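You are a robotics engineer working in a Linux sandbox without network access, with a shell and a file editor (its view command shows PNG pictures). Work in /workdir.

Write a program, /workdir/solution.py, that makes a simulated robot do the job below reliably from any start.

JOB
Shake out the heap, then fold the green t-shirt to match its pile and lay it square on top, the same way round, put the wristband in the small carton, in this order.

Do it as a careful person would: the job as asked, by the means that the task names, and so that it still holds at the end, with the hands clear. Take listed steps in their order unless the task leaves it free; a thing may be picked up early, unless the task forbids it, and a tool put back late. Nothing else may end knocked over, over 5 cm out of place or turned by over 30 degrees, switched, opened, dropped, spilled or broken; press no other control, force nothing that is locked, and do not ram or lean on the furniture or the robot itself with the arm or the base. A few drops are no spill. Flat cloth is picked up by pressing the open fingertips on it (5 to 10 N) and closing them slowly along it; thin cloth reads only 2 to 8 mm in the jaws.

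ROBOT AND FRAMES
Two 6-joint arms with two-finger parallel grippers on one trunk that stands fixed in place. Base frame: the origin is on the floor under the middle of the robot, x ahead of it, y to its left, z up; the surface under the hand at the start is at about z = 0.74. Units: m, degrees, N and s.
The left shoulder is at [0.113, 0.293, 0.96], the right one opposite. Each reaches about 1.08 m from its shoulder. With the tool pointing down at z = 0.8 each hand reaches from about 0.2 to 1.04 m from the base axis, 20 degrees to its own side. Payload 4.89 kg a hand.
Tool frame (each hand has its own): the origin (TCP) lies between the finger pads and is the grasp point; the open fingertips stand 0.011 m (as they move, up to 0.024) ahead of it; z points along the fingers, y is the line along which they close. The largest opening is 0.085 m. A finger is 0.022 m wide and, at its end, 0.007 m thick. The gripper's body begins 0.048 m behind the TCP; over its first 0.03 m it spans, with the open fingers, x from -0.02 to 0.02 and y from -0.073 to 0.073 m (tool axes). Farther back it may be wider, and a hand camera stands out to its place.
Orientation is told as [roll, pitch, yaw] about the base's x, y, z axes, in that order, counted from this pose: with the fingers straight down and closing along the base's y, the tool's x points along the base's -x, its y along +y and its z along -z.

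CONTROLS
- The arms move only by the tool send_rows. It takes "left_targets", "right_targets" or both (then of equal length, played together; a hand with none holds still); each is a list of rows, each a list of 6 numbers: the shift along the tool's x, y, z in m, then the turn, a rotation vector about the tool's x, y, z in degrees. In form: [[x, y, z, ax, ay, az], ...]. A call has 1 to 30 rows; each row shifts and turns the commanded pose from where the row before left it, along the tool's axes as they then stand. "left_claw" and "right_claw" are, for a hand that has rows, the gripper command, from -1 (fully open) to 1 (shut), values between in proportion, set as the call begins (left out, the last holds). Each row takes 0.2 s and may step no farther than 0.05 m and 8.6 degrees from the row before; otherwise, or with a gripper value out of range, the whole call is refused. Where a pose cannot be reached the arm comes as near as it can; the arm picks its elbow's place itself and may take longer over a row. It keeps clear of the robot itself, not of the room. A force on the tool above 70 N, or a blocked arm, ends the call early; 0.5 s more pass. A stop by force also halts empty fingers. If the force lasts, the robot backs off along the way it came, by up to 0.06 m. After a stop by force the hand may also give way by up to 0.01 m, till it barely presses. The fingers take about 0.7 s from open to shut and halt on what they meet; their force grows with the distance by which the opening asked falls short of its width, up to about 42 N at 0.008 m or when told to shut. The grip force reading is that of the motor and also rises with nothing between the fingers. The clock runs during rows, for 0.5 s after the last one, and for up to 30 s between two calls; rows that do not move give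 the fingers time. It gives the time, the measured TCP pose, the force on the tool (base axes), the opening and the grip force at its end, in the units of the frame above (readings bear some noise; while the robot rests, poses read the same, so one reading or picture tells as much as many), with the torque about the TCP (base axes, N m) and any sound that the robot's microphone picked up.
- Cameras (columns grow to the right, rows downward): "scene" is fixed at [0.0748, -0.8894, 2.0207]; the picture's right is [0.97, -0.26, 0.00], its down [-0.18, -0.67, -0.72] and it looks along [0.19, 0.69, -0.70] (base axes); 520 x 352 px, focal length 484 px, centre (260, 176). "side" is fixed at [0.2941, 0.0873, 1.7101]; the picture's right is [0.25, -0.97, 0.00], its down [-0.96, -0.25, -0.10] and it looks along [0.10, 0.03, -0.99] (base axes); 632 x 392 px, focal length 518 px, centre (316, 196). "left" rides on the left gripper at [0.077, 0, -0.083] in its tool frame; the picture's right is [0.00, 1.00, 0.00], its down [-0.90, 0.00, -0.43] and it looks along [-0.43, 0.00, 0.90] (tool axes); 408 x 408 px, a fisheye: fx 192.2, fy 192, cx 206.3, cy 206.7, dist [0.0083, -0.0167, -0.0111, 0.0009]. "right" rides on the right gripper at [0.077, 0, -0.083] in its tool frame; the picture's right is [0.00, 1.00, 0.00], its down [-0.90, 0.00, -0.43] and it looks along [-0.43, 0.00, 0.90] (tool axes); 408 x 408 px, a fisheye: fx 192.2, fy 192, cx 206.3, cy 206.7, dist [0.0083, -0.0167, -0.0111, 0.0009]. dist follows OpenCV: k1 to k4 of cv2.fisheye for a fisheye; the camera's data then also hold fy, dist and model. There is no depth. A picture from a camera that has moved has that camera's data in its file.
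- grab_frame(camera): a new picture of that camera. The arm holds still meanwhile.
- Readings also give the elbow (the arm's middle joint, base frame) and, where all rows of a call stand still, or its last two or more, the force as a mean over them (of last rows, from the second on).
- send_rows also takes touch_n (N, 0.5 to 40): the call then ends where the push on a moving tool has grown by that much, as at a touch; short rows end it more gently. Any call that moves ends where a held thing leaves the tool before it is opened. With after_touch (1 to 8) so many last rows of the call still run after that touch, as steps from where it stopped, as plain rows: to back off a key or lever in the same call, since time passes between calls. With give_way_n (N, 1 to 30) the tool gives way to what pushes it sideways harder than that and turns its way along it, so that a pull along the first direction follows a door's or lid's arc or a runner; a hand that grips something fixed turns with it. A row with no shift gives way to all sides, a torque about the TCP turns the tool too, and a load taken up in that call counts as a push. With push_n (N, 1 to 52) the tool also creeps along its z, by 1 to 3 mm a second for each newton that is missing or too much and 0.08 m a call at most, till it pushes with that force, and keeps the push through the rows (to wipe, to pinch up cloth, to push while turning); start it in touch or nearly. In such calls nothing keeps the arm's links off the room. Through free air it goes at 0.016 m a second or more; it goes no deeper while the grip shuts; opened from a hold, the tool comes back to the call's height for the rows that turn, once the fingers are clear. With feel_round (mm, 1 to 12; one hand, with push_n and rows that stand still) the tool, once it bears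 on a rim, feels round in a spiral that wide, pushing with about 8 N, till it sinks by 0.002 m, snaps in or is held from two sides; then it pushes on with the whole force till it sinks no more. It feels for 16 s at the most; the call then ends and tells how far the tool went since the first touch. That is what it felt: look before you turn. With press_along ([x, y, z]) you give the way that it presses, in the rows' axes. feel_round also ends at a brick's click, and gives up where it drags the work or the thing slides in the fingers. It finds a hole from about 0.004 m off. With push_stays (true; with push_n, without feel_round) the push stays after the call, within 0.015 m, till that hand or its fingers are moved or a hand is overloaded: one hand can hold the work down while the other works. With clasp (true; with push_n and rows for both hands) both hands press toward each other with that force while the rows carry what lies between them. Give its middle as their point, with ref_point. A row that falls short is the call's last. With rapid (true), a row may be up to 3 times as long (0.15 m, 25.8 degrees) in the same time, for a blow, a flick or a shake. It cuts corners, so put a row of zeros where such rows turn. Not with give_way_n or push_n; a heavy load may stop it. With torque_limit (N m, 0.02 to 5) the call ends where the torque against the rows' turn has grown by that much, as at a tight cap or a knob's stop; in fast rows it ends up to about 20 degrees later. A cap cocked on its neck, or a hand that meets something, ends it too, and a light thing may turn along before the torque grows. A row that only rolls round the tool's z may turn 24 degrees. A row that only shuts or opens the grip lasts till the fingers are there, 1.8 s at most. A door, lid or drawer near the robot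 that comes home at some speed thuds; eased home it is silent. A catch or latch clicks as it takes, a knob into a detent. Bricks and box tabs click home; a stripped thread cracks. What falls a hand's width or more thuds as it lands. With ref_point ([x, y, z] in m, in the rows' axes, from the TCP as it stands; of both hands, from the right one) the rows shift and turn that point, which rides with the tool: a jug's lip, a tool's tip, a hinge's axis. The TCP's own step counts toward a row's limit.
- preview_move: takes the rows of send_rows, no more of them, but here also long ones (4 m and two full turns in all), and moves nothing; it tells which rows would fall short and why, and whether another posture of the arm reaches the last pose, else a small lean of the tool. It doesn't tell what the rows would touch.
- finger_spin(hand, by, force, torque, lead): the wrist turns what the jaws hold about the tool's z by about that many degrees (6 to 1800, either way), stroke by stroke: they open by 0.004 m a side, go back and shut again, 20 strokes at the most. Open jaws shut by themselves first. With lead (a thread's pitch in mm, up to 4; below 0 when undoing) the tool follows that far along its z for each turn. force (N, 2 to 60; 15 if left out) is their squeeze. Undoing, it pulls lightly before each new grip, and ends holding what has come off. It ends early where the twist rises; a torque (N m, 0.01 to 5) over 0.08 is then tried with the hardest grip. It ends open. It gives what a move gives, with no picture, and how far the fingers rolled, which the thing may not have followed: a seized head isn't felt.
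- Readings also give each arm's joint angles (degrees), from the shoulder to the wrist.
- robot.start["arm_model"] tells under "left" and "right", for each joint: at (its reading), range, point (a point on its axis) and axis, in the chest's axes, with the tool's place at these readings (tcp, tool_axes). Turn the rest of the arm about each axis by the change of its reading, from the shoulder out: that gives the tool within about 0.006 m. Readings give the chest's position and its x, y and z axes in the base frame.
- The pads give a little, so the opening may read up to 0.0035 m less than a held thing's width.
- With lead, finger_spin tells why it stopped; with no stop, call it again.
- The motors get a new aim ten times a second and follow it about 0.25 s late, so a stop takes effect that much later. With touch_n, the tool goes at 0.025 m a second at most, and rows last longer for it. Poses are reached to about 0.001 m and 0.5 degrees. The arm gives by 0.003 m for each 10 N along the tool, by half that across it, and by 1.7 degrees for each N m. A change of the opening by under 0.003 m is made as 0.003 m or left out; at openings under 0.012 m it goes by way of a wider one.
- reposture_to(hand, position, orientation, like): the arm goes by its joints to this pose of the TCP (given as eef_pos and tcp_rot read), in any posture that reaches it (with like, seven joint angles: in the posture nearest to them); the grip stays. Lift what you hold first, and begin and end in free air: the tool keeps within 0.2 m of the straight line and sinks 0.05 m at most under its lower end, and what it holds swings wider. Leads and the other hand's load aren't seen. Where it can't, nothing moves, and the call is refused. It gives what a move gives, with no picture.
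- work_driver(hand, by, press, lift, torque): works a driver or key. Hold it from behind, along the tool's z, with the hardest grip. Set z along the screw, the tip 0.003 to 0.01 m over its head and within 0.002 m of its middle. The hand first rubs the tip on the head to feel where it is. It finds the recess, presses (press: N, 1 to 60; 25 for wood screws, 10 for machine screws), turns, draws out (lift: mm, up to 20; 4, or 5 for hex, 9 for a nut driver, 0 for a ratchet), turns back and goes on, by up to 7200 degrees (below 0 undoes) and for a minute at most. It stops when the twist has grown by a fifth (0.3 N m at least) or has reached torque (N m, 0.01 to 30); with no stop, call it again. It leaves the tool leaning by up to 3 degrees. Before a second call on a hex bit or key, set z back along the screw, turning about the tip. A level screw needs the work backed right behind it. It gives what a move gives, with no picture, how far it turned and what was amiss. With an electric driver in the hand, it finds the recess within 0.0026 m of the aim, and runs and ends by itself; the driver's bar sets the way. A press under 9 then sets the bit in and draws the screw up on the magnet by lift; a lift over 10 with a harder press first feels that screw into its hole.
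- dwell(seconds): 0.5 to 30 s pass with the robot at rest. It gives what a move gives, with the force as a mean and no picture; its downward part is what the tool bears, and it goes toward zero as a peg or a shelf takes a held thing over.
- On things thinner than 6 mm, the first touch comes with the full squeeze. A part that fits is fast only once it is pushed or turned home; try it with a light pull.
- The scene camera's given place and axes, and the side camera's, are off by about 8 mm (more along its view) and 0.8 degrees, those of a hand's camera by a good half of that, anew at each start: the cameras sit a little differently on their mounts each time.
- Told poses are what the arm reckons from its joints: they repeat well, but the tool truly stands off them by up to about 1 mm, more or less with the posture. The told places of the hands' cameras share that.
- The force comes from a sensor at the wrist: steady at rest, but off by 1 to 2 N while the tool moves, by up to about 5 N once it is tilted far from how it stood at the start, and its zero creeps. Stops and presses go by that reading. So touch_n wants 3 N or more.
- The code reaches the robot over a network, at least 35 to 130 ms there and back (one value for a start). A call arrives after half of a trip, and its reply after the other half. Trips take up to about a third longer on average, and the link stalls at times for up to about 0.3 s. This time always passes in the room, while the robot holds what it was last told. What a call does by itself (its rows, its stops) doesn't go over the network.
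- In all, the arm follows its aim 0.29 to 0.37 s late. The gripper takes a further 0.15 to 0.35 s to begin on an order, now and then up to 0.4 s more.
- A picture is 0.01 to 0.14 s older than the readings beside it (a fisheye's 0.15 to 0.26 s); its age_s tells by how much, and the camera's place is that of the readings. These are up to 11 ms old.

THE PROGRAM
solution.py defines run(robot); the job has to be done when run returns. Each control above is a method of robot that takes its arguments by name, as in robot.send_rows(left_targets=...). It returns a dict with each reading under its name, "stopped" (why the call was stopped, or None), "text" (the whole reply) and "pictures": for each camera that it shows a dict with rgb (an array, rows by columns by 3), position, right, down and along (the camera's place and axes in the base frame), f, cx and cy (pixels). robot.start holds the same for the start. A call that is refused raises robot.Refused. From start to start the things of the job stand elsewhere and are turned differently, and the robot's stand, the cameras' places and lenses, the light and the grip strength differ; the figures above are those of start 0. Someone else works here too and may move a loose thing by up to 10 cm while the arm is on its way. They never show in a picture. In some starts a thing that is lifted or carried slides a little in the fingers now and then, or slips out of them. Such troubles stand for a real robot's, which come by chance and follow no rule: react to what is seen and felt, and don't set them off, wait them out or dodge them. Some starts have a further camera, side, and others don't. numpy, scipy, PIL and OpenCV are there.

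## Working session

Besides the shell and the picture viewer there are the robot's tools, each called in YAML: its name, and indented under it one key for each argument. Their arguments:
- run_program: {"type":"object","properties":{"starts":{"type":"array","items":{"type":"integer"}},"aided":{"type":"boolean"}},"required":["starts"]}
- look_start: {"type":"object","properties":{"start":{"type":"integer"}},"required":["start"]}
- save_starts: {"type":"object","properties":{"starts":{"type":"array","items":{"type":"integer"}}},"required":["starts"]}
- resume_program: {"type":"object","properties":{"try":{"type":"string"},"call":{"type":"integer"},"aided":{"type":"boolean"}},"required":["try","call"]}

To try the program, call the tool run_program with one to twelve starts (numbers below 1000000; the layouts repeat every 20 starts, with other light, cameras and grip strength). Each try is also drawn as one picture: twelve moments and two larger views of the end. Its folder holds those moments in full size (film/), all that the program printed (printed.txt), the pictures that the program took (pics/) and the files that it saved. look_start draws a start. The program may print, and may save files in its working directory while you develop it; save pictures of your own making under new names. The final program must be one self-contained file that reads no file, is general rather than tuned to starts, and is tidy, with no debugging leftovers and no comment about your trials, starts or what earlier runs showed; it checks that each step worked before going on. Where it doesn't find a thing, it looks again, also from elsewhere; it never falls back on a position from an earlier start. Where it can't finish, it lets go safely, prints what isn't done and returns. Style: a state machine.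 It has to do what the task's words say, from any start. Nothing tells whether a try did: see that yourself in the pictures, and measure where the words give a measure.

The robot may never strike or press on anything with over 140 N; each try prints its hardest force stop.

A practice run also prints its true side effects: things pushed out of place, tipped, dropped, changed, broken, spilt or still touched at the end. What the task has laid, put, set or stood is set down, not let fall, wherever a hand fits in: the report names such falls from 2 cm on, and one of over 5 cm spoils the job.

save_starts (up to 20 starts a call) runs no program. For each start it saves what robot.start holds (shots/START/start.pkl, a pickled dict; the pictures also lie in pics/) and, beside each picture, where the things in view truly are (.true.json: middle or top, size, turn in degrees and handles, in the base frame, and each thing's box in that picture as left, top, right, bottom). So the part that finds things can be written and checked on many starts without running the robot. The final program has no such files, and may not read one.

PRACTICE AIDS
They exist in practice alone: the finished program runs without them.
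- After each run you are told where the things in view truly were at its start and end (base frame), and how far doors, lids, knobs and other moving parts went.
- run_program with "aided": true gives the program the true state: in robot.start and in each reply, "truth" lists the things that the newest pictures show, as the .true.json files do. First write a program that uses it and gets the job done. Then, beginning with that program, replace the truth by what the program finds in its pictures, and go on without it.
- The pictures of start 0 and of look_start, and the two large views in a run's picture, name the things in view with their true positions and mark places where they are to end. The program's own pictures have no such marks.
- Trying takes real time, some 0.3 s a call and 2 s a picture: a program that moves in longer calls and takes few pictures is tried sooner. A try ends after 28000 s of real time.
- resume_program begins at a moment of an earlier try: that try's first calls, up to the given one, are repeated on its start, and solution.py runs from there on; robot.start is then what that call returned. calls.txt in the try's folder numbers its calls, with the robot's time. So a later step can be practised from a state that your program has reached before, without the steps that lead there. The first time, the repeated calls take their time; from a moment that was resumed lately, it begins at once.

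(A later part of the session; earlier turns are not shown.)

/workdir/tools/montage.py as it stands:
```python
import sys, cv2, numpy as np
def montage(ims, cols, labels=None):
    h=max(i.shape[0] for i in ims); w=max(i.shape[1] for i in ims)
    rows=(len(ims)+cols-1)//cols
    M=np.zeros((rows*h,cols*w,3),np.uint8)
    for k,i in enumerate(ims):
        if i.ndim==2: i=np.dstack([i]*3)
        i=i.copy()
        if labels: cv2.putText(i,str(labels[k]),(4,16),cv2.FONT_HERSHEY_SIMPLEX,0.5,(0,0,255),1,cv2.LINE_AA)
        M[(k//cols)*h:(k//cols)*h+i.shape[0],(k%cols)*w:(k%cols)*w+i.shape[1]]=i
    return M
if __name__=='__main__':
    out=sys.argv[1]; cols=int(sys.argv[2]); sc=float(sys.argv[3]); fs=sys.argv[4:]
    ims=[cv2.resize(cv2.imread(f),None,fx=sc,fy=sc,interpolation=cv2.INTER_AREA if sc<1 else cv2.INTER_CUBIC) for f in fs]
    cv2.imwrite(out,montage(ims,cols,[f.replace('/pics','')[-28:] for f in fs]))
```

run_program:
  starts: [204,205,206,207,208,209,210,211,212,213,214,215]

```text
start 204: the program ran to its end; ended at 202 s after 122 calls; force stops 0; side effects: none; picture: runs/041_start204/film.png
truly, at the start (base frame, m): green t-shirt middle [0.455, -0.018, 0.777], its own corners (two of the hem, then the upper outer ends) [[0.443, 0.05, 0.742], [0.473, 0.005, 0.742], [0.465, -0.129, 0.741], [0.392, -0.004, 0.745]], the middle of its top edge [0.448, -0.052, 0.797], 16% lying open; wristband middle [0.363, 0.336, 0.765], turned -88.0 degrees; band carton top [0.49, 0.327, 0.744], turned -83.0 degrees; small carton middle [0.49, 0.327, 0.765], turned -83.0 degrees
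truly, at the end (base frame, m): green t-shirt middle [0.384, -0.44, 0.797], its own corners (two of the hem, then the upper outer ends) [[0.467, -0.385, 0.795], [0.461, -0.502, 0.787], [0.435, -0.43, 0.797], [0.431, -0.45, 0.803]], the middle of its top edge [0.52, -0.434, 0.783], 30% lying open; wristband middle [0.491, 0.328, 0.769], turned -81.0 degrees; band carton top [0.49, 0.327, 0.744], turned -83.0 degrees; folded green t-shirt middle [0.402, -0.443, 0.771], turned -90.0 degrees; folded green t-shirt middle [0.411, -0.441, 0.75], turned -93.0 degrees
Done.

start 205: the program ran to its end; ended at 259 s after 150 calls; force stops 0; side effects: none; picture: runs/041_start205/film.png
truly, at the start (base frame, m): green t-shirt middle [0.405, -0.018, 0.777], its own corners (two of the hem, then the upper outer ends) [[0.393, 0.05, 0.742], [0.423, 0.005, 0.742], [0.415, -0.129, 0.741], [0.342, -0.004, 0.745]], the middle of its top edge [0.398, -0.052, 0.797], 16% lying open; wristband middle [0.314, 0.281, 0.765], turned -94.0 degrees; band carton top [0.472, 0.359, 0.744], turned -110.0 degrees; small carton middle [0.472, 0.359, 0.765], turned -110.0 degrees
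truly, at the end (base frame, m): green t-shirt middle [0.353, -0.446, 0.797], its own corners (two of the hem, then the upper outer ends) [[0.418, -0.377, 0.788], [0.444, -0.481, 0.79], [0.391, -0.448, 0.786], [0.43, -0.46, 0.799]], the middle of its top edge [0.492, -0.449, 0.775], 30% lying open; wristband middle [0.468, 0.363, 0.769], turned -129.0 degrees; band carton top [0.472, 0.359, 0.744], turned -110.0 degrees; folded green t-shirt middle [0.363, -0.447, 0.771], turned -83.0 degrees; folded green t-shirt middle [0.375, -0.437, 0.75], turned -86.0 degrees
Done.

start 206: the program ran to its end; ended at 271 s after 163 calls; force stops 0; side effects: none; picture: runs/041_start206/film.png
truly, at the start (base frame, m): green t-shirt middle [0.456, -0.04, 0.775], its own corners (two of the hem, then the upper outer ends) [[0.537, -0.045, 0.742], [0.461, -0.063, 0.741], [0.439, 0.058, 0.741], [0.517, -0.113, 0.743]], the middle of its top edge [0.365, 0.013, 0.741], 17% lying open; wristband middle [0.317, 0.339, 0.765], turned -106.0 degrees; band carton top [0.454, 0.364, 0.744], turned -90.0 degrees; small carton middle [0.454, 0.364, 0.765], turned -90.0 degrees
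truly, at the end (base frame, m): green t-shirt middle [0.401, -0.451, 0.795], its own corners (two of the hem, then the upper outer ends) [[0.486, -0.381, 0.795], [0.486, -0.502, 0.793], [0.457, -0.439, 0.797], [0.436, -0.446, 0.799]], the middle of its top edge [0.534, -0.435, 0.777], 31% lying open; wristband middle [0.455, 0.364, 0.769], turned -107.0 degrees; band carton top [0.454, 0.364, 0.744], turned -90.0 degrees; folded green t-shirt middle [0.411, -0.452, 0.771], turned -83.0 degrees; folded green t-shirt middle [0.423, -0.443, 0.75], turned -86.0 degrees
Done.

start 207: the program ran to its end; ended at 304 s after 173 calls; force stops 0; side effects: none; picture: runs/041_start207/film.png
truly, at the start (base frame, m): green t-shirt middle [0.474, -0.02, 0.775], its own corners (two of the hem, then the upper outer ends) [[0.393, -0.015, 0.742], [0.469, 0.003, 0.741], [0.491, -0.118, 0.741], [0.413, 0.053, 0.743]], the middle of its top edge [0.565, -0.073, 0.741], 17% lying open; wristband middle [0.341, 0.287, 0.765], turned -93.0 degrees; band carton top [0.465, 0.31, 0.744], turned -95.0 degrees; small carton middle [0.465, 0.31, 0.765], turned -95.0 degrees
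truly, at the end (base frame, m): green t-shirt middle [0.427, -0.432, 0.797], its own corners (two of the hem, then the upper outer ends) [[0.479, -0.345, 0.786], [0.523, -0.46, 0.788], [0.476, -0.422, 0.79], [0.465, -0.419, 0.814]], the middle of its top edge [0.555, -0.381, 0.772], 30% lying open; wristband middle [0.465, 0.312, 0.769], turned -98.0 degrees; band carton top [0.465, 0.31, 0.744], turned -95.0 degrees; folded green t-shirt middle [0.434, -0.426, 0.771], turned -65.0 degrees; folded green t-shirt middle [0.442, -0.417, 0.75], turned -67.0 degrees
Done.

start 208: the program ran to its end; ended at 255 s after 148 calls; force stops 0; side effects: none; picture: runs/041_start208/film.png
truly, at the start (base frame, m): green t-shirt middle [0.455, -0.018, 0.777], its own corners (two of the hem, then the upper outer ends) [[0.443, 0.05, 0.742], [0.473, 0.005, 0.742], [0.465, -0.129, 0.741], [0.392, -0.004, 0.745]], the middle of its top edge [0.448, -0.052, 0.797], 16% lying open; wristband middle [0.342, 0.277, 0.765], turned -105.0 degrees; band carton top [0.484, 0.363, 0.744], turned -71.0 degrees; small carton middle [0.484, 0.363, 0.765], turned -71.0 degrees
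truly, at the end (base frame, m): green t-shirt middle [0.393, -0.45, 0.797], its own corners (two of the hem, then the upper outer ends) [[0.477, -0.392, 0.791], [0.463, -0.508, 0.784], [0.456, -0.469, 0.793], [0.463, -0.455, 0.803]], the middle of its top edge [0.533, -0.462, 0.774], 30% lying open; wristband middle [0.486, 0.365, 0.769], turned -88.0 degrees; band carton top [0.484, 0.363, 0.744], turned -71.0 degrees; folded green t-shirt middle [0.404, -0.454, 0.771], turned -93.0 degrees; folded green t-shirt middle [0.414, -0.454, 0.75], turned -96.0 degrees
Done.

start 209: the program ran to its end; ended at 296 s after 163 calls; force stops 0; side effects: none; picture: runs/041_start209/film.png
truly, at the start (base frame, m): green t-shirt middle [0.474, -0.02, 0.775], its own corners (two of the hem, then the upper outer ends) [[0.393, -0.015, 0.742], [0.469, 0.003, 0.741], [0.491, -0.118, 0.741], [0.413, 0.053, 0.743]], the middle of its top edge [0.565, -0.073, 0.741], 17% lying open; wristband middle [0.358, 0.327, 0.765], turned -85.0 degrees; band carton top [0.456, 0.303, 0.744], turned -86.0 degrees; small carton middle [0.456, 0.303, 0.765], turned -86.0 degrees
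truly, at the end (base frame, m): green t-shirt middle [0.411, -0.432, 0.795], its own corners (two of the hem, then the upper outer ends) [[0.51, -0.402, 0.791], [0.494, -0.491, 0.795], [0.461, -0.474, 0.788], [0.454, -0.415, 0.801]], the middle of its top edge [0.539, -0.462, 0.783], 28% lying open; wristband middle [0.456, 0.303, 0.769], turned -83.0 degrees; band carton top [0.456, 0.303, 0.744], turned -86.0 degrees; folded green t-shirt middle [0.426, -0.437, 0.771], turned -102.0 degrees; folded green t-shirt middle [0.436, -0.44, 0.75], turned -105.0 degrees
Done.

start 210: the program ran to its end; ended at 417 s after 230 calls; force stops 0; side effects: none; picture: runs/041_start210/film.png
truly, at the start (base frame, m): green t-shirt middle [0.474, -0.02, 0.775], its own corners (two of the hem, then the upper outer ends) [[0.393, -0.015, 0.742], [0.469, 0.003, 0.741], [0.491, -0.118, 0.741], [0.413, 0.053, 0.743]], the middle of its top edge [0.565, -0.073, 0.741], 17% lying open; wristband middle [0.32, 0.301, 0.765], turned -91.0 degrees; band carton top [0.501, 0.356, 0.744], turned -61.0 degrees; small carton middle [0.501, 0.356, 0.765], turned -61.0 degrees
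truly, at the end (base frame, m): green t-shirt middle [0.404, -0.463, 0.797], its own corners (two of the hem, then the upper outer ends) [[0.493, -0.384, 0.787], [0.495, -0.505, 0.795], [0.466, -0.458, 0.79], [0.448, -0.431, 0.786]], the middle of its top edge [0.537, -0.455, 0.779], 29% lying open; wristband middle [0.5, 0.359, 0.769], turned -64.0 degrees; band carton top [0.501, 0.356, 0.744], turned -61.0 degrees; folded green t-shirt middle [0.411, -0.461, 0.771], turned -83.0 degrees; folded green t-shirt middle [0.423, -0.452, 0.75], turned -86.0 degrees
Done.

start 211: the program ran to its end; ended at 505 s after 269 calls; force stops 0; side effects: none; picture: runs/041_start211/film.png
truly, at the start (base frame, m): green t-shirt middle [0.456, -0.04, 0.775], its own corners (two of the hem, then the upper outer ends) [[0.537, -0.045, 0.742], [0.461, -0.063, 0.741], [0.439, 0.058, 0.741], [0.517, -0.113, 0.743]], the middle of its top edge [0.365, 0.013, 0.741], 17% lying open; wristband middle [0.339, 0.307, 0.765], turned -69.0 degrees; band carton top [0.515, 0.293, 0.744], turned -86.0 degrees; small carton middle [0.515, 0.293, 0.765], turned -86.0 degrees
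truly, at the end (base frame, m): green t-shirt middle [0.389, -0.45, 0.796], its own corners (two of the hem, then the upper outer ends) [[0.486, -0.395, 0.789], [0.47, -0.493, 0.783], [0.448, -0.462, 0.791], [0.443, -0.461, 0.804]], the middle of its top edge [0.526, -0.451, 0.784], 30% lying open; wristband middle [0.514, 0.291, 0.769], turned -66.0 degrees; band carton top [0.515, 0.293, 0.744], turned -86.0 degrees; folded green t-shirt middle [0.404, -0.451, 0.771], turned -91.0 degrees; folded green t-shirt middle [0.413, -0.449, 0.75], turned -94.0 degrees
Done.

start 212: the program ran to its end; ended at 375 s after 212 calls; force stops 0; side effects: none; picture: runs/041_start212/film.png
truly, at the start (base frame, m): green t-shirt middle [0.475, -0.042, 0.777], its own corners (two of the hem, then the upper outer ends) [[0.487, -0.11, 0.742], [0.457, -0.065, 0.742], [0.465, 0.069, 0.741], [0.538, -0.056, 0.745]], the middle of its top edge [0.482, -0.008, 0.797], 16% lying open; wristband middle [0.349, 0.336, 0.765], turned -121.0 degrees; band carton top [0.512, 0.328, 0.744], turned -77.0 degrees; small carton middle [0.512, 0.328, 0.765], turned -77.0 degrees
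truly, at the end (base frame, m): green t-shirt middle [0.406, -0.442, 0.795], its own corners (two of the hem, then the upper outer ends) [[0.488, -0.384, 0.79], [0.491, -0.474, 0.79], [0.452, -0.421, 0.791], [0.453, -0.407, 0.796]], the middle of its top edge [0.541, -0.445, 0.774], 30% lying open; wristband middle [0.514, 0.33, 0.769], turned -107.0 degrees; band carton top [0.513, 0.328, 0.744], turned -77.0 degrees; folded green t-shirt middle [0.413, -0.441, 0.771], turned -87.0 degrees; folded green t-shirt middle [0.423, -0.435, 0.75], turned -90.0 degrees
take_band: the wristband was missed
Done.

start 213: the program ran to its end; ended at 602 s after 329 calls; force stops 0; side effects: none; picture: runs/041_start213/film.png
truly, at the start (base frame, m): green t-shirt middle [0.505, 0.082, 0.777], its own corners (two of the hem, then the upper outer ends) [[0.493, 0.15, 0.742], [0.523, 0.105, 0.742], [0.515, -0.029, 0.741], [0.442, 0.096, 0.745]], the middle of its top edge [0.498, 0.048, 0.797], 16% lying open; wristband middle [0.38, 0.408, 0.765], turned -78.0 degrees; band carton top [0.533, 0.443, 0.744], turned -75.0 degrees; small carton middle [0.533, 0.443, 0.765], turned -75.0 degrees
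truly, at the end (base frame, m): green t-shirt middle [0.431, -0.331, 0.797], its own corners (two of the hem, then the upper outer ends) [[0.522, -0.291, 0.783], [0.522, -0.359, 0.79], [0.482, -0.319, 0.791], [0.489, -0.321, 0.788]], the middle of its top edge [0.563, -0.362, 0.783], 28% lying open; wristband middle [0.534, 0.442, 0.769], turned -61.0 degrees; band carton top [0.533, 0.442, 0.744], turned -75.0 degrees; folded green t-shirt middle [0.447, -0.336, 0.771], turned -94.0 degrees; folded green t-shirt middle [0.456, -0.336, 0.75], turned -96.0 degrees
inspect: the t-shirt does not lie neatly on the pile and is done again
Done.

start 214: the program ran to its end; ended at 583 s after 302 calls; force stops 0; side effects: none; picture: runs/041_start214/film.png
truly, at the start (base frame, m): green t-shirt middle [0.475, -0.042, 0.777], its own corners (two of the hem, then the upper outer ends) [[0.487, -0.11, 0.742], [0.457, -0.065, 0.742], [0.465, 0.069, 0.741], [0.538, -0.056, 0.745]], the middle of its top edge [0.482, -0.008, 0.797], 16% lying open; wristband middle [0.321, 0.315, 0.765], turned -97.0 degrees; band carton top [0.482, 0.329, 0.744], turned -65.0 degrees; small carton middle [0.482, 0.329, 0.765], turned -65.0 degrees
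truly, at the end (base frame, m): green t-shirt middle [0.432, -0.419, 0.796], its own corners (two of the hem, then the upper outer ends) [[0.517, -0.371, 0.794], [0.501, -0.482, 0.796], [0.468, -0.455, 0.801], [0.491, -0.43, 0.789]], the middle of its top edge [0.564, -0.446, 0.776], 30% lying open; wristband middle [0.483, 0.329, 0.769], turned -72.0 degrees; band carton top [0.482, 0.329, 0.744], turned -65.0 degrees; folded green t-shirt middle [0.439, -0.42, 0.771], turned -97.0 degrees; folded green t-shirt middle [0.449, -0.424, 0.75], turned -100.0 degrees
shake: stopped in row 1 (right hand): the held thing left the tool; the commanded pose is now the measured one
take_band: the wristband was missed
Done.

start 215: the program ran to its end; ended at 236 s after 141 calls; force stops 0; side effects: none; picture: runs/041_start215/film.png
truly, at the start (base frame, m): green t-shirt middle [0.424, -0.02, 0.775], its own corners (two of the hem, then the upper outer ends) [[0.343, -0.015, 0.742], [0.419, 0.003, 0.741], [0.441, -0.118, 0.741], [0.363, 0.053, 0.743]], the middle of its top edge [0.515, -0.073, 0.741], 17% lying open; wristband middle [0.335, 0.302, 0.765], turned -119.0 degrees; band carton top [0.47, 0.353, 0.744], turned -71.0 degrees; small carton middle [0.47, 0.353, 0.765], turned -71.0 degrees
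truly, at the end (base frame, m): green t-shirt middle [0.354, -0.433, 0.797], its own corners (two of the hem, then the upper outer ends) [[0.451, -0.392, 0.788], [0.444, -0.508, 0.787], [0.408, -0.431, 0.786], [0.387, -0.445, 0.807]], the middle of its top edge [0.482, -0.448, 0.782], 29% lying open; wristband middle [0.471, 0.354, 0.769], turned -98.0 degrees; band carton top [0.47, 0.353, 0.744], turned -71.0 degrees; folded green t-shirt middle [0.365, -0.432, 0.771], turned -95.0 degrees; folded green t-shirt middle [0.374, -0.434, 0.75], turned -98.0 degrees
Done.
```

```bash
cd /workdir; cp solution.py tmp/final_041.py; rm -rf tmp/src_041; cp -r src tmp/src_041; python tmp/t49.py 041; cp tmp/m.png tmp/m49.png; python tmp/t50.py 041; python tmp/t40.py 041
```

```text
[18, 9, [12, 7]] 213x [7 5 3 5] [ 3  6 -7  1]
[2, 5, [16, 8]] 209 [11  9  2  2] [ 3  0 -3  0]
[0, 4, [13, 6]] 204 [ 7 12  2  7] [ 3  6 -4 12]
[0, 3, [9, 7]] 205 [4 9 4 6] [ 3 10 -2  5]
[0, 3, [13, 9]] 206 [9 6 4 1] [12  6  5 -2]
[0, 3, [6, 12]] 210 [4 8 6 4] [ 0 10  3  1]
[0, 3, [13, 9]] 211 [8 7 2 3] [3 6 0 4]
[0, 3, [12, 11]] 212 [6 5 4 2] [-1  5  2 -2]
[0, 3, [3, 8]] 213 [6 9 2 6] [-3  2 -9  6]
[0, 3, [11, 15]] 214 [6 7 8 0] [ 4  8  6 -4]
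[0, 3, [14, 8]] 215 [9 3 4 4] [ 3 -3  3  1]
[0, 2, [8, 10]] 207 [4 8 6 4] [ 1 12  4  6]
[0, 2, [6, 8]] 208 [2 8 2 4] [ 2 10  0  2]
041 mid [ 0.5  0.6  0.7 -0.9 -0.6  0.9 -1.7  0.3  0.2 -1.2 -1.2  0. ] -0.2 
    near [ 4.1  2.4 -0.1 -0.1  2.3  2.1  0.6  0.2  0.7  1.9 -0.5  2.1] 1.3
[[102. 100. 100. 101. 103. 104. 105. 107. 109. 108.]
 [ 98.  99. 100. 102. 104. 104. 105. 107. 108. 107.]]
041_start204 usual [-4. -6. -5.  4.] farthest [ 3.  6. -4. 12.] size [205. 242.] print [  6. -31.] creases 0
041_start205 usual [-1.  2. -7. -1.] farthest [ 3. 10. -2.  5.] size [207. 245.] print [  3. -26.] creases 0
041_start206 usual [ 2.  0.  1. -3.] farthest [12.  6.  5. -2.] size [219. 241.] print [ -3. -25.] creases 0
041_start207 usual [-3.  4. -2.  2.] farthest [ 1. 12.  4.  6.] size [211. 251.] print [  7. -16.] creases 0
041_start208 usual [ 0.  2. -2. -2.] farthest [ 2. 10.  0.  2.] size [213. 244.] print [ 11. -25.] creases 0
041_start209 usual [-8. -9. -5. -2.] farthest [ 3. -0. -3. -0.] size [202. 233.] print [ -3. -34.] creases 2
041_start210 usual [-4.  2. -4. -3.] farthest [ 0. 10.  3.  1.] size [208. 243.] print [ 11. -19.] creases 0
041_start211 usual [-5. -2. -2.  1.] farthest [ 3.  6. -0.  4.] size [207. 243.] print [  3. -33.] creases 0
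041_start212 usual [-7.  0. -2. -4.] farthest [-1.  5.  2. -2.] size [206. 241.] print [ -2. -23.] creases 0
041_start213 usual [ -9.  -7. -11.   0.] farthest [-3.  2. -9.  6.] size [195. 237.] print [  5. -28.] creases 0
041_start214 usual [-2.  1. -2. -5.] farthest [ 4.  8.  6. -4.] size [211. 241.] print [  9. -23.] creases 0
041_start215 usual [-5. -7. -1. -3.] farthest [ 3. -3.  3.  1.] size [209. 235.] print [-10. -26.] creases 0
```

View /workdir/tmp/m.png

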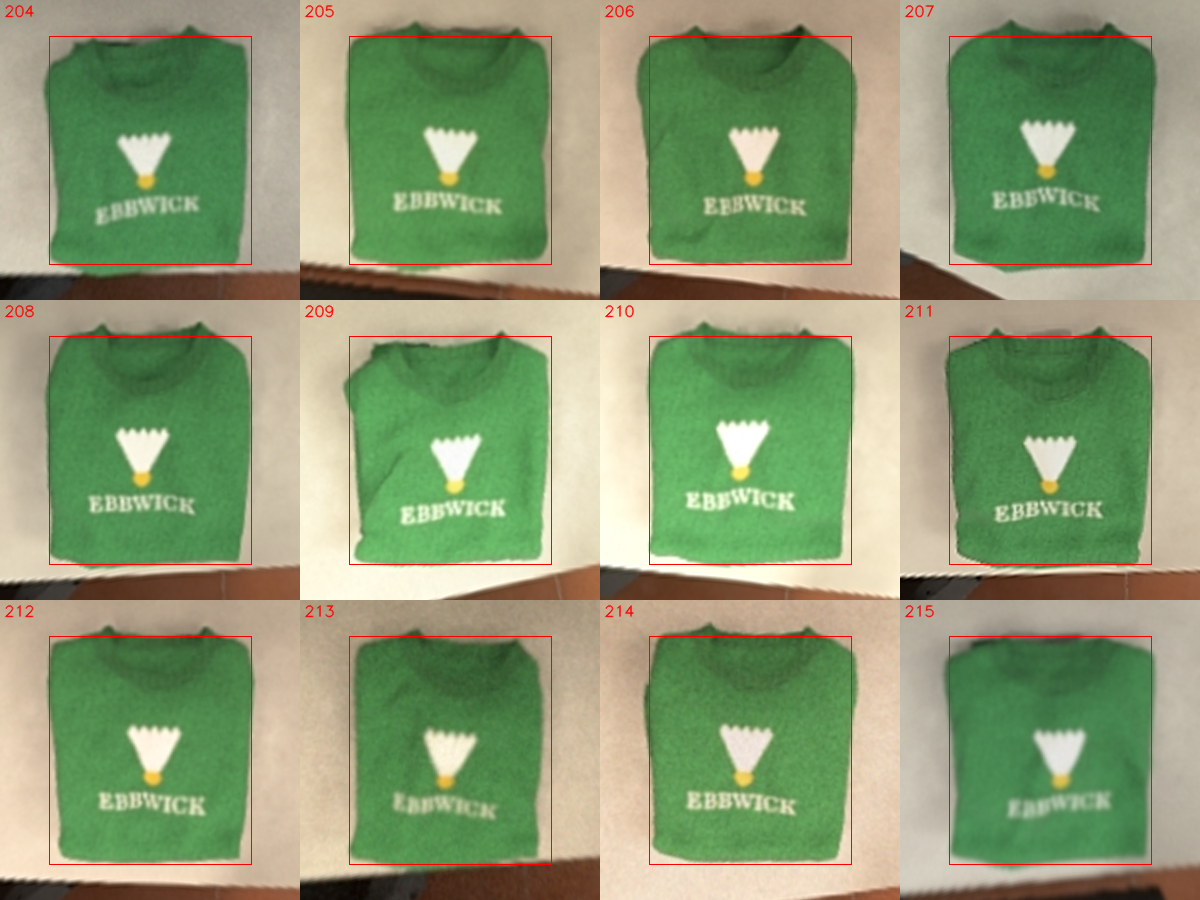

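```bash
cd /workdir; python - <<'EOF'
import ast,re
s=open('solution.py').read(); t=ast.parse(s)
names=set()
for n in ast.walk(t):
    if isinstance(n,(ast.FunctionDef,ast.ClassDef)): names.add(n.name)
    if isinstance(n,ast.Name) and isinstance(n.ctx,ast.Store): names.add(n.id)
    if isinstance(n,ast.Attribute) and isinstance(n.ctx,ast.Store): names.add(n.attr)
    if isinstance(n,ast.alias): names.add(n.asname or n.name)
print([n for n in sorted(names) if len(re.findall(r'\b'+n+r'\b',s))<2])
for f in ast.walk(t):
    if isinstance(f,ast.FunctionDef):
        st={n.id for n in ast.walk(f) if isinstance(n,ast.Name) and isinstance(n.ctx,ast.Store)}|{a.arg for a in f.args.args}
        ld={n.id for n in ast.walk(f) if isinstance(n,ast.Name) and isinstance(n.ctx,ast.Load)}
        if st-ld-{'_','self'}: print(f.name,st-ld-{'_','self'})
EOF
grep -n -i "open(\|truth\|imwrite\|start [0-9]\|trial\|run 0" solution.py; grep -n "print(" solution.py; grep -n "#" solution.py | cut -c1-130 | sed -n 1,60p; grep -c . solution.py; grep -n "send_rows" runs/041_start214/calls.txt | head -0
```

```text
[]
726:                print(f"{state.__name__}: {setback}")
731:        print("Not done: " + "; ".join(undone) if undone else "Done.")
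1250:            print("inspect: the t-shirt does not lie neatly on the pile and is done again")
1285:            print("The wristband has slipped into the carton, too near its wall to be taken up again.")
17:AHEAD = {"left": 0.0, "right": 0.0}         # the hands' yaws, the jaws closing sideways
18:INWARD = {"left": -90.0, "right": 90.0}     # the jaws closing lengthwise, the cameras on the outside
22:TIP = 0.023                 # fingertips ahead of the TCP, jaws half shut or more
24:CAMERA_OUT = 0.077          # a hand's camera stands out this far along the tool's x
25:GIVE = 0.0003               # the arm's give along the tool, m per N
26:PINCH = 0.045               # the opening from which an edge of cloth is pinched
27:TRUST = 0.3                 # the share by which a reading at rest corrects the pose that the rows add up to
28:TAUT = 2.0                  # the pull at which cloth counts as taut, N
29:FAST = 0.085                # the length of a row through free air
31:SHELF_DEPTH, SHELF_HEIGHT = 0.25, 0.56      # the shelf on the far wall, over the table
32:FREE_BEHIND = 0.24          # free room behind the robot's middle
33:THING_HEIGHT = 0.05         # of the wristband and of the carton
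34:LEAST_PILE = 0.04           # the height of two folded t-shirts
35:ROUNDING = 1.04             # how much larger the pile is than its top, which the camera sees
36:TUG = 0.035                 # how far a t-shirt is drawn by its hem to smooth it
37:WIDER = 0.018               # the creases lie this far outside the pile's top, as the cloth narrows when it is carried
38:TAPER = 2.0                 # the sides are folded in further toward the hem, which so stays hidden, degrees
39:FOLD_ALLOWANCE = (0.018, -0.008), (0.026, 0.008)    # what a crease takes up, at the sleeve and at the hem
40:ARC = (0.12, 0.4, 0.0), (0.4, 0.8, 0.3), (0.65, 0.7, 0.7), (0.9, 0.25, 1.0), (1.0, 0.0, 1.0)    # way, rise, lean
41:HEM_SHORT = 0.05            # the hem is laid this far short of the shoulders
42:HEM_SPAN, FOLD_SPAN = 0.13, 0.15                    # the hands' distance on the hem and on the last fold
43:FOLD_PINCH = dict(opening=PINCH, inset=0.015, height=0.0055, lean=20, least=0.0055)     # takes all layers
44:FOLD_HELD = 0.019           # how far within the last fold the pads hold it
45:SETTLING = 0.004            # a t-shirt that is let go shifts to the right by this much
46:PRINT = (0.0, -0.03)        # the middle of the print on a folded t-shirt
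47:PATIENCE = {"assess": 110, "shake": 45, "pull_apart": 45, "spread": 30, "tug": 30, "fold_side": 16}    # else 8
51:# ------------------------------------------------------------------ geometry
111:# -------------------------------------------------------------------- motion
197:        self.camera_error = {h: np.zeros(3) for h in HANDS}     # in the tool's axes
328:# -------------------------------------------------------------------- vision
466:# ------------------------------------------------------------- shirt outline
468:# Half of the flat shirt, from the middle of the collar's top: across, and along toward the hem.
472:SHOULDER_WEIGHTS = np.array([3.0, 1.0, 1.0])     # of the misfits of the neckline and the two shoulders
636:# ------------------------------------------------------ table, pile and carton
700:# ----------------------------------------------------------------------- job
708:        self.middle = 0.0                   # y of the middle of the free room on the table
709:        self.things = np.zeros((0, 2))      # outlines that the fingers keep away from
710:        self.held = np.zeros((0, 2))        # where the hands last held the cloth
713:        self.grips, self.sides = {}, []     # the pinches and the folds that come next
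733:    # ------------------------------------------------------------ moves
895:    # ------------------------------------------------------------ looks
977:    # ------------------------------------------------------------ states
1118
```

View /workdir/runs/041_start214/film.png

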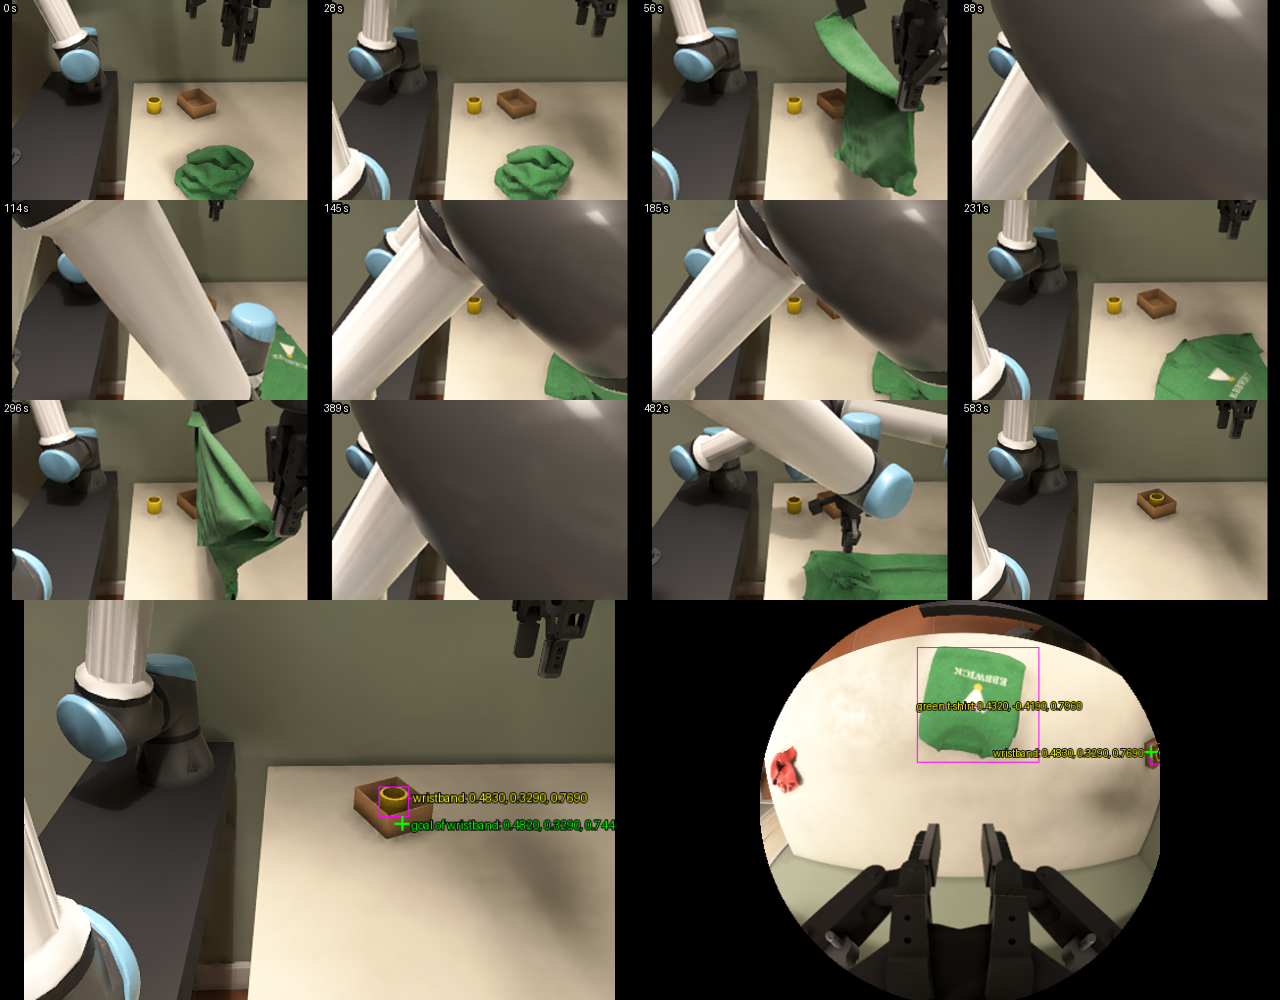

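run_program:
  starts: [216,217,218,219,220,221,222,223,224,225,226,227]

```text
start 216: the program ran to its end; ended at 1099 s after 560 calls; force stops 0; side effects: none; picture: runs/042_start216/film.png
truly, at the start (base frame, m): green t-shirt middle [0.474, -0.02, 0.775], its own corners (two of the hem, then the upper outer ends) [[0.393, -0.015, 0.742], [0.469, 0.003, 0.741], [0.491, -0.118, 0.741], [0.413, 0.053, 0.743]], the middle of its top edge [0.565, -0.073, 0.741], 17% lying open; wristband middle [0.319, 0.338, 0.765], turned -73.0 degrees; band carton top [0.495, 0.312, 0.744], turned -104.0 degrees; small carton middle [0.495, 0.312, 0.765], turned -104.0 degrees
truly, at the end (base frame, m): green t-shirt middle [0.402, -0.436, 0.796], its own corners (two of the hem, then the upper outer ends) [[0.46, -0.356, 0.783], [0.507, -0.486, 0.796], [0.454, -0.411, 0.788], [0.457, -0.433, 0.794]], the middle of its top edge [0.534, -0.395, 0.783], 30% lying open; wristband middle [0.497, 0.314, 0.769], turned -86.0 degrees; band carton top [0.495, 0.312, 0.744], turned -104.0 degrees; folded green t-shirt middle [0.419, -0.432, 0.771], turned -74.0 degrees; folded green t-shirt middle [0.429, -0.419, 0.75], turned -76.0 degrees
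inspect: the t-shirt does not lie neatly on the pile and is done again
inspect: the t-shirt does not lie neatly on the pile and is done again
inspect: the t-shirt does not lie neatly on the pile and is done again
Done.

start 217: the program ran to its end; ended at 907 s after 487 calls; force stops 0; side effects: none; picture: runs/042_start217/film.png
truly, at the start (base frame, m): green t-shirt middle [0.406, -0.04, 0.775], its own corners (two of the hem, then the upper outer ends) [[0.487, -0.045, 0.742], [0.411, -0.063, 0.741], [0.389, 0.058, 0.741], [0.467, -0.113, 0.743]], the middle of its top edge [0.315, 0.013, 0.741], 17% lying open; wristband middle [0.319, 0.274, 0.765], turned -84.0 degrees; band carton top [0.432, 0.293, 0.744], turned -81.0 degrees; small carton middle [0.432, 0.293, 0.765], turned -81.0 degrees
truly, at the end (base frame, m): green t-shirt middle [0.341, -0.432, 0.795], its own corners (two of the hem, then the upper outer ends) [[0.422, -0.379, 0.786], [0.427, -0.467, 0.785], [0.403, -0.484, 0.801], [0.387, -0.417, 0.789]], the middle of its top edge [0.478, -0.424, 0.774], 30% lying open; wristband middle [0.432, 0.295, 0.769], turned -74.0 degrees; band carton top [0.432, 0.293, 0.744], turned -81.0 degrees; folded green t-shirt middle [0.35, -0.429, 0.771], turned -87.0 degrees; folded green t-shirt middle [0.361, -0.423, 0.75], turned -89.0 degrees
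Done.

start 218: the program ran to its end; ended at 417 s after 226 calls; force stops 0; side effects: none; picture: runs/042_start218/film.png
truly, at the start (base frame, m): green t-shirt middle [0.455, -0.018, 0.777], its own corners (two of the hem, then the upper outer ends) [[0.443, 0.05, 0.742], [0.473, 0.006, 0.742], [0.465, -0.129, 0.741], [0.392, -0.004, 0.745]], the middle of its top edge [0.448, -0.052, 0.797], 16% lying open; wristband middle [0.335, 0.325, 0.765], turned -90.0 degrees; band carton top [0.461, 0.325, 0.744], turned -105.0 degrees; small carton middle [0.461, 0.325, 0.765], turned -105.0 degrees
truly, at the end (base frame, m): green t-shirt middle [0.41, -0.429, 0.795], its own corners (two of the hem, then the upper outer ends) [[0.516, -0.338, 0.789], [0.51, -0.493, 0.789], [0.448, -0.446, 0.786], [0.434, -0.441, 0.801]], the middle of its top edge [0.54, -0.425, 0.783], 31% lying open; wristband middle [0.461, 0.327, 0.769], turned -105.0 degrees; band carton top [0.461, 0.325, 0.744], turned -105.0 degrees; folded green t-shirt middle [0.422, -0.423, 0.771], turned -87.0 degrees; folded green t-shirt middle [0.433, -0.417, 0.75], turned -89.0 degrees
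inspect: the t-shirt does not lie neatly on the pile and is done again
Done.

start 219: the program ran to its end; ended at 520 s after 280 calls; force stops 0; side effects: none; picture: runs/042_start219/film.png
truly, at the start (base frame, m): green t-shirt middle [0.474, -0.02, 0.775], its own corners (two of the hem, then the upper outer ends) [[0.393, -0.015, 0.742], [0.469, 0.003, 0.741], [0.491, -0.118, 0.741], [0.413, 0.053, 0.743]], the middle of its top edge [0.565, -0.073, 0.741], 17% lying open; wristband middle [0.317, 0.274, 0.765], turned -70.0 degrees; band carton top [0.472, 0.297, 0.744], turned -125.0 degrees; small carton middle [0.472, 0.297, 0.765], turned -125.0 degrees
truly, at the end (base frame, m): green t-shirt middle [0.417, -0.463, 0.796], its own corners (two of the hem, then the upper outer ends) [[0.492, -0.433, 0.791], [0.498, -0.517, 0.79], [0.451, -0.47, 0.799], [0.471, -0.439, 0.798]], the middle of its top edge [0.55, -0.494, 0.782], 30% lying open; wristband middle [0.473, 0.3, 0.769], turned -107.0 degrees; band carton top [0.472, 0.297, 0.744], turned -125.0 degrees; folded green t-shirt middle [0.432, -0.463, 0.771], turned -95.0 degrees; folded green t-shirt middle [0.441, -0.464, 0.75], turned -98.0 degrees
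inspect: the t-shirt does not lie neatly on the pile and is done again
Done.

start 220: the program ran to its end; ended at 600 s after 319 calls; force stops 0; side effects: none; picture: runs/042_start220/film.png
truly, at the start (base frame, m): green t-shirt middle [0.455, -0.018, 0.777], its own corners (two of the hem, then the upper outer ends) [[0.443, 0.05, 0.742], [0.473, 0.005, 0.742], [0.465, -0.129, 0.741], [0.392, -0.004, 0.745]], the middle of its top edge [0.448, -0.052, 0.797], 16% lying open; wristband middle [0.353, 0.311, 0.765], turned -90.0 degrees; band carton top [0.466, 0.366, 0.744], turned -90.0 degrees; small carton middle [0.466, 0.366, 0.765], turned -90.0 degrees
truly, at the end (base frame, m): green t-shirt middle [0.425, -0.455, 0.797], its own corners (two of the hem, then the upper outer ends) [[0.506, -0.419, 0.798], [0.516, -0.534, 0.785], [0.482, -0.435, 0.801], [0.474, -0.48, 0.804]], the middle of its top edge [0.556, -0.476, 0.784], 29% lying open; wristband middle [0.466, 0.368, 0.769], turned -89.0 degrees; band carton top [0.466, 0.366, 0.744], turned -90.0 degrees; folded green t-shirt middle [0.443, -0.455, 0.771], turned -98.0 degrees; folded green t-shirt middle [0.453, -0.459, 0.75], turned -101.0 degrees
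inspect: the t-shirt does not lie neatly on the pile and is done again
Done.

start 221: the program ran to its end; ended at 253 s after 141 calls; force stops 0; side effects: none; picture: runs/042_start221/film.png
truly, at the start (base frame, m): green t-shirt middle [0.455, -0.018, 0.777], its own corners (two of the hem, then the upper outer ends) [[0.443, 0.05, 0.742], [0.473, 0.005, 0.742], [0.465, -0.129, 0.741], [0.392, -0.004, 0.745]], the middle of its top edge [0.448, -0.052, 0.797], 16% lying open; wristband middle [0.364, 0.278, 0.765], turned -113.0 degrees; band carton top [0.516, 0.341, 0.744], turned -110.0 degrees; small carton middle [0.516, 0.341, 0.765], turned -110.0 degrees
truly, at the end (base frame, m): green t-shirt middle [0.422, -0.431, 0.796], its own corners (two of the hem, then the upper outer ends) [[0.478, -0.347, 0.786], [0.529, -0.467, 0.791], [0.458, -0.424, 0.798], [0.473, -0.405, 0.795]], the middle of its top edge [0.549, -0.407, 0.776], 30% lying open; wristband middle [0.518, 0.341, 0.769], turned -132.0 degrees; band carton top [0.516, 0.341, 0.744], turned -110.0 degrees; folded green t-shirt middle [0.425, -0.43, 0.771], turned -75.0 degrees; folded green t-shirt middle [0.435, -0.417, 0.75], turned -78.0 degrees
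Done.

start 222: the program ran to its end; ended at 430 s after 233 calls; force stops 0; side effects: none; picture: runs/042_start222/film.png
truly, at the start (base frame, m): green t-shirt middle [0.505, -0.018, 0.777], its own corners (two of the hem, then the upper outer ends) [[0.493, 0.05, 0.742], [0.523, 0.005, 0.742], [0.515, -0.129, 0.741], [0.442, -0.004, 0.745]], the middle of its top edge [0.498, -0.052, 0.797], 16% lying open; wristband middle [0.443, 0.319, 0.765], turned -102.0 degrees; band carton top [0.557, 0.323, 0.744], turned -104.0 degrees; small carton middle [0.557, 0.323, 0.765], turned -104.0 degrees
truly, at the end (base frame, m): green t-shirt middle [0.462, -0.451, 0.795], its own corners (two of the hem, then the upper outer ends) [[0.543, -0.385, 0.784], [0.573, -0.505, 0.793], [0.499, -0.428, 0.798], [0.509, -0.449, 0.797]], the middle of its top edge [0.593, -0.447, 0.783], 30% lying open; wristband middle [0.558, 0.326, 0.769], turned -119.0 degrees; band carton top [0.557, 0.323, 0.744], turned -104.0 degrees; folded green t-shirt middle [0.474, -0.447, 0.771], turned -81.0 degrees; folded green t-shirt middle [0.486, -0.435, 0.75], turned -83.0 degrees
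Done.

start 223: the program ran to its end; ended at 383 s after 203 calls; force stops 0; side effects: none; picture: runs/042_start223/film.png
truly, at the start (base frame, m): green t-shirt middle [0.475, -0.042, 0.777], its own corners (two of the hem, then the upper outer ends) [[0.487, -0.11, 0.742], [0.457, -0.065, 0.742], [0.465, 0.069, 0.741], [0.538, -0.056, 0.745]], the middle of its top edge [0.482, -0.008, 0.797], 16% lying open; wristband middle [0.331, 0.339, 0.765], turned -94.0 degrees; band carton top [0.493, 0.296, 0.744], turned -70.0 degrees; small carton middle [0.493, 0.296, 0.765], turned -70.0 degrees
truly, at the end (base frame, m): green t-shirt middle [0.379, -0.438, 0.797], its own corners (two of the hem, then the upper outer ends) [[0.465, -0.394, 0.791], [0.472, -0.485, 0.797], [0.423, -0.499, 0.794], [0.437, -0.449, 0.81]], the middle of its top edge [0.509, -0.453, 0.783], 29% lying open; wristband middle [0.494, 0.298, 0.769], turned -73.0 degrees; band carton top [0.493, 0.296, 0.744], turned -70.0 degrees; folded green t-shirt middle [0.392, -0.433, 0.771], turned -90.0 degrees; folded green t-shirt middle [0.401, -0.43, 0.75], turned -93.0 degrees
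Done.

start 224: the program ran to its end; ended at 249 s after 148 calls; force stops 0; side effects: none; picture: runs/042_start224/film.png
truly, at the start (base frame, m): green t-shirt middle [0.455, -0.018, 0.777], its own corners (two of the hem, then the upper outer ends) [[0.443, 0.05, 0.742], [0.473, 0.006, 0.742], [0.465, -0.129, 0.741], [0.392, -0.004, 0.745]], the middle of its top edge [0.448, -0.052, 0.797], 16% lying open; wristband middle [0.363, 0.337, 0.765], turned -88.0 degrees; band carton top [0.49, 0.328, 0.744], turned -83.0 degrees; small carton middle [0.49, 0.328, 0.765], turned -83.0 degrees
truly, at the end (base frame, m): green t-shirt middle [0.392, -0.446, 0.795], its own corners (two of the hem, then the upper outer ends) [[0.468, -0.384, 0.785], [0.489, -0.507, 0.792], [0.438, -0.441, 0.788], [0.456, -0.425, 0.793]], the middle of its top edge [0.529, -0.46, 0.776], 31% lying open; wristband middle [0.491, 0.33, 0.769], turned -82.0 degrees; band carton top [0.49, 0.327, 0.744], turned -83.0 degrees; folded green t-shirt middle [0.403, -0.443, 0.771], turned -90.0 degrees; folded green t-shirt middle [0.411, -0.44, 0.75], turned -93.0 degrees
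Done.

start 225: the program ran to its end; ended at 298 s after 167 calls; force stops 0; side effects: none; picture: runs/042_start225/film.png
truly, at the start (base frame, m): green t-shirt middle [0.405, -0.018, 0.777], its own corners (two of the hem, then the upper outer ends) [[0.393, 0.05, 0.742], [0.423, 0.005, 0.742], [0.415, -0.129, 0.741], [0.342, -0.004, 0.745]], the middle of its top edge [0.398, -0.052, 0.797], 16% lying open; wristband middle [0.314, 0.281, 0.765], turned -94.0 degrees; band carton top [0.472, 0.359, 0.744], turned -110.0 degrees; small carton middle [0.472, 0.359, 0.765], turned -110.0 degrees
truly, at the end (base frame, m): green t-shirt middle [0.359, -0.449, 0.796], its own corners (two of the hem, then the upper outer ends) [[0.422, -0.368, 0.787], [0.437, -0.483, 0.783], [0.388, -0.427, 0.787], [0.423, -0.454, 0.804]], the middle of its top edge [0.488, -0.45, 0.76], 29% lying open; wristband middle [0.47, 0.361, 0.769], turned -122.0 degrees; band carton top [0.472, 0.359, 0.744], turned -110.0 degrees; folded green t-shirt middle [0.357, -0.447, 0.771], turned -85.0 degrees; folded green t-shirt middle [0.371, -0.438, 0.75], turned -87.0 degrees
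Done.

start 226: the program crashed; ended at 18 s after 15 calls; force stops 0; side effects: none; picture: runs/042_start226/film.png
truly, at the start (base frame, m): green t-shirt middle [0.456, -0.04, 0.775], its own corners (two of the hem, then the upper outer ends) [[0.537, -0.045, 0.742], [0.461, -0.063, 0.741], [0.439, 0.058, 0.741], [0.517, -0.113, 0.743]], the middle of its top edge [0.365, 0.013, 0.741], 17% lying open; wristband middle [0.317, 0.339, 0.765], turned -106.0 degrees; band carton top [0.454, 0.364, 0.744], turned -90.0 degrees; small carton middle [0.454, 0.364, 0.765], turned -90.0 degrees
truly, at the end (base frame, m): green t-shirt middle [0.456, -0.04, 0.775], its own corners (two of the hem, then the upper outer ends) [[0.537, -0.045, 0.742], [0.461, -0.063, 0.741], [0.439, 0.058, 0.741], [0.517, -0.113, 0.743]], the middle of its top edge [0.365, 0.013, 0.741], 17% lying open; wristband middle [0.317, 0.339, 0.765], turned -106.0 degrees; band carton top [0.454, 0.364, 0.744], turned -90.0 degrees
survey: the left hand can't reach [ 0.56 -0.22  1.15]
Traceback (most recent call last):
  File "solution.py", line 1330, in run
    Job(robot).run()
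    ~~~~~~~~~~~~~~^^
  File "solution.py", line 724, in run
    state = state()
  File "solution.py", line 1022, in assess
    shirt = self.find_shirt()
  File "solution.py", line 934, in find_shirt
    view = self.look(hand, height)
  File "solution.py", line 898, in look
    self.view = TopView(self.arms.picture(hand), self.room.table + height)
                ~~~~~~~^^^^^^^^^^^^^^^^^^^^^^^^^^^^^^^^^^^^^^^^^^^^^^^^^^^
  File "solution.py", line 443, in __init__
    bright = pale[pale.sum(1) >= np.percentile(pale.sum(1), 40)]
                                 ~~~~~~~~~~~~~^^^^^^^^^^^^^^^^^
IndexError: index -1 is out of bounds for axis 0 with size 0

start 227: the program ran to its end; ended at 259 s after 152 calls; force stops 0; side effects: none; picture: runs/042_start227/film.png
truly, at the start (base frame, m): green t-shirt middle [0.474, -0.02, 0.775], its own corners (two of the hem, then the upper outer ends) [[0.393, -0.015, 0.742], [0.469, 0.003, 0.741], [0.491, -0.118, 0.741], [0.413, 0.053, 0.743]], the middle of its top edge [0.565, -0.073, 0.741], 17% lying open; wristband middle [0.341, 0.287, 0.765], turned -93.0 degrees; band carton top [0.465, 0.31, 0.744], turned -95.0 degrees; small carton middle [0.465, 0.31, 0.765], turned -95.0 degrees
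truly, at the end (base frame, m): green t-shirt middle [0.422, -0.429, 0.796], its own corners (two of the hem, then the upper outer ends) [[0.497, -0.336, 0.79], [0.513, -0.434, 0.786], [0.476, -0.421, 0.797], [0.459, -0.428, 0.805]], the middle of its top edge [0.541, -0.37, 0.783], 30% lying open; wristband middle [0.466, 0.309, 0.769], turned -98.0 degrees; band carton top [0.465, 0.31, 0.744], turned -95.0 degrees; folded green t-shirt middle [0.436, -0.425, 0.771], turned -64.0 degrees; folded green t-shirt middle [0.443, -0.417, 0.75], turned -67.0 degrees
Done.
```

```bash
cd /workdir; cat runs/042_start226/calls.txt; ls runs/042_start226/pics | grep png; python - <<'EOF'
import sys,cv2,glob; sys.path.insert(0,'tools')
from montage import montage
F=[f for f in sorted(glob.glob('runs/042_start226/pics/*.png')) if 'scene' not in f and 'side' not in f]
cv2.imwrite('tmp/m226.png',montage([cv2.imread(f) for f in F],5,[f.split('/')[-1] for f in F]))
EOF
python tmp/t49.py 042 2>&1 | tail -25; cp tmp/m.png tmp/m49.png
```

```text
1 2.6 s send_rows
2 3.6 s dwell
3 3.7 s grab_frame
4 3.8 s grab_frame
5 3.8 s grab_frame
6 3.9 s grab_frame
7 6.0 s send_rows
8 7.0 s dwell
9 7.1 s grab_frame
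10 10.1 s send_rows
11 13.3 s send_rows
12 16.8 s send_rows
13 17.8 s dwell
14 17.9 s grab_frame
15 18.0 s grab_frame
000_left.png
000_right.png
000_scene.png
000_side.png
003_left.png
004_right.png
005_left.png
006_right.png
010_right.png
016_right.png
017_left.png
[7, 10, [20, 3]] 219x [7 9 1 3] [ 9  8 -3  5]
[0, 10, [14, 8]] 220x [8 7 5 3] [4 8 5 3]
[0, 5, [15, 10]] 221 [4 7 5 5] [ 3  8  4 -4]
[57, 4, [16, 3]] 216x [ 8 12  2  5] [ 9  6 -9  6]
[46, 3, [14, 4]] 216x [ 4 10  4  6] [ 4  9 -6  8]
[0, 3, [12, 15]] 216 [4 6 7 4] [2 2 2 7]
[0, 3, [12, 15]] 217 [4 7 7 4] [-2  9  4 -1]
[61, 3, [16, 4]] 218x [9 8 2 5] [9 4 5 0]
[0, 3, [13, 12]] 218 [8 7 3 2] [ 3  0 12  0]
[0, 3, [5, 12]] 219 [5 8 5 2] [-1  8  7  4]
[0, 3, [3, 14]] 220 [7 9 3 4] [-2 -1  7  9]
[0, 3, [4, 8]] 223 [2 2 2 7] [-2 -4  4 10]
[0, 3, [13, 4]] 227 [6 6 1 4] [ 7  3 -5  4]
[120, 2, [11, 2]] 216x [4 6 2 4] [6 3 4 5]
[0, 2, [4, 11]] 222 [3 7 3 4] [-2  4  6  3]
[0, 2, [4, 12]] 224 [2 6 6 0] [-6  5  5  1]
[0, 2, [11, 8]] 225 [ 3 10  5  3] [-4  9  3 -3]
```

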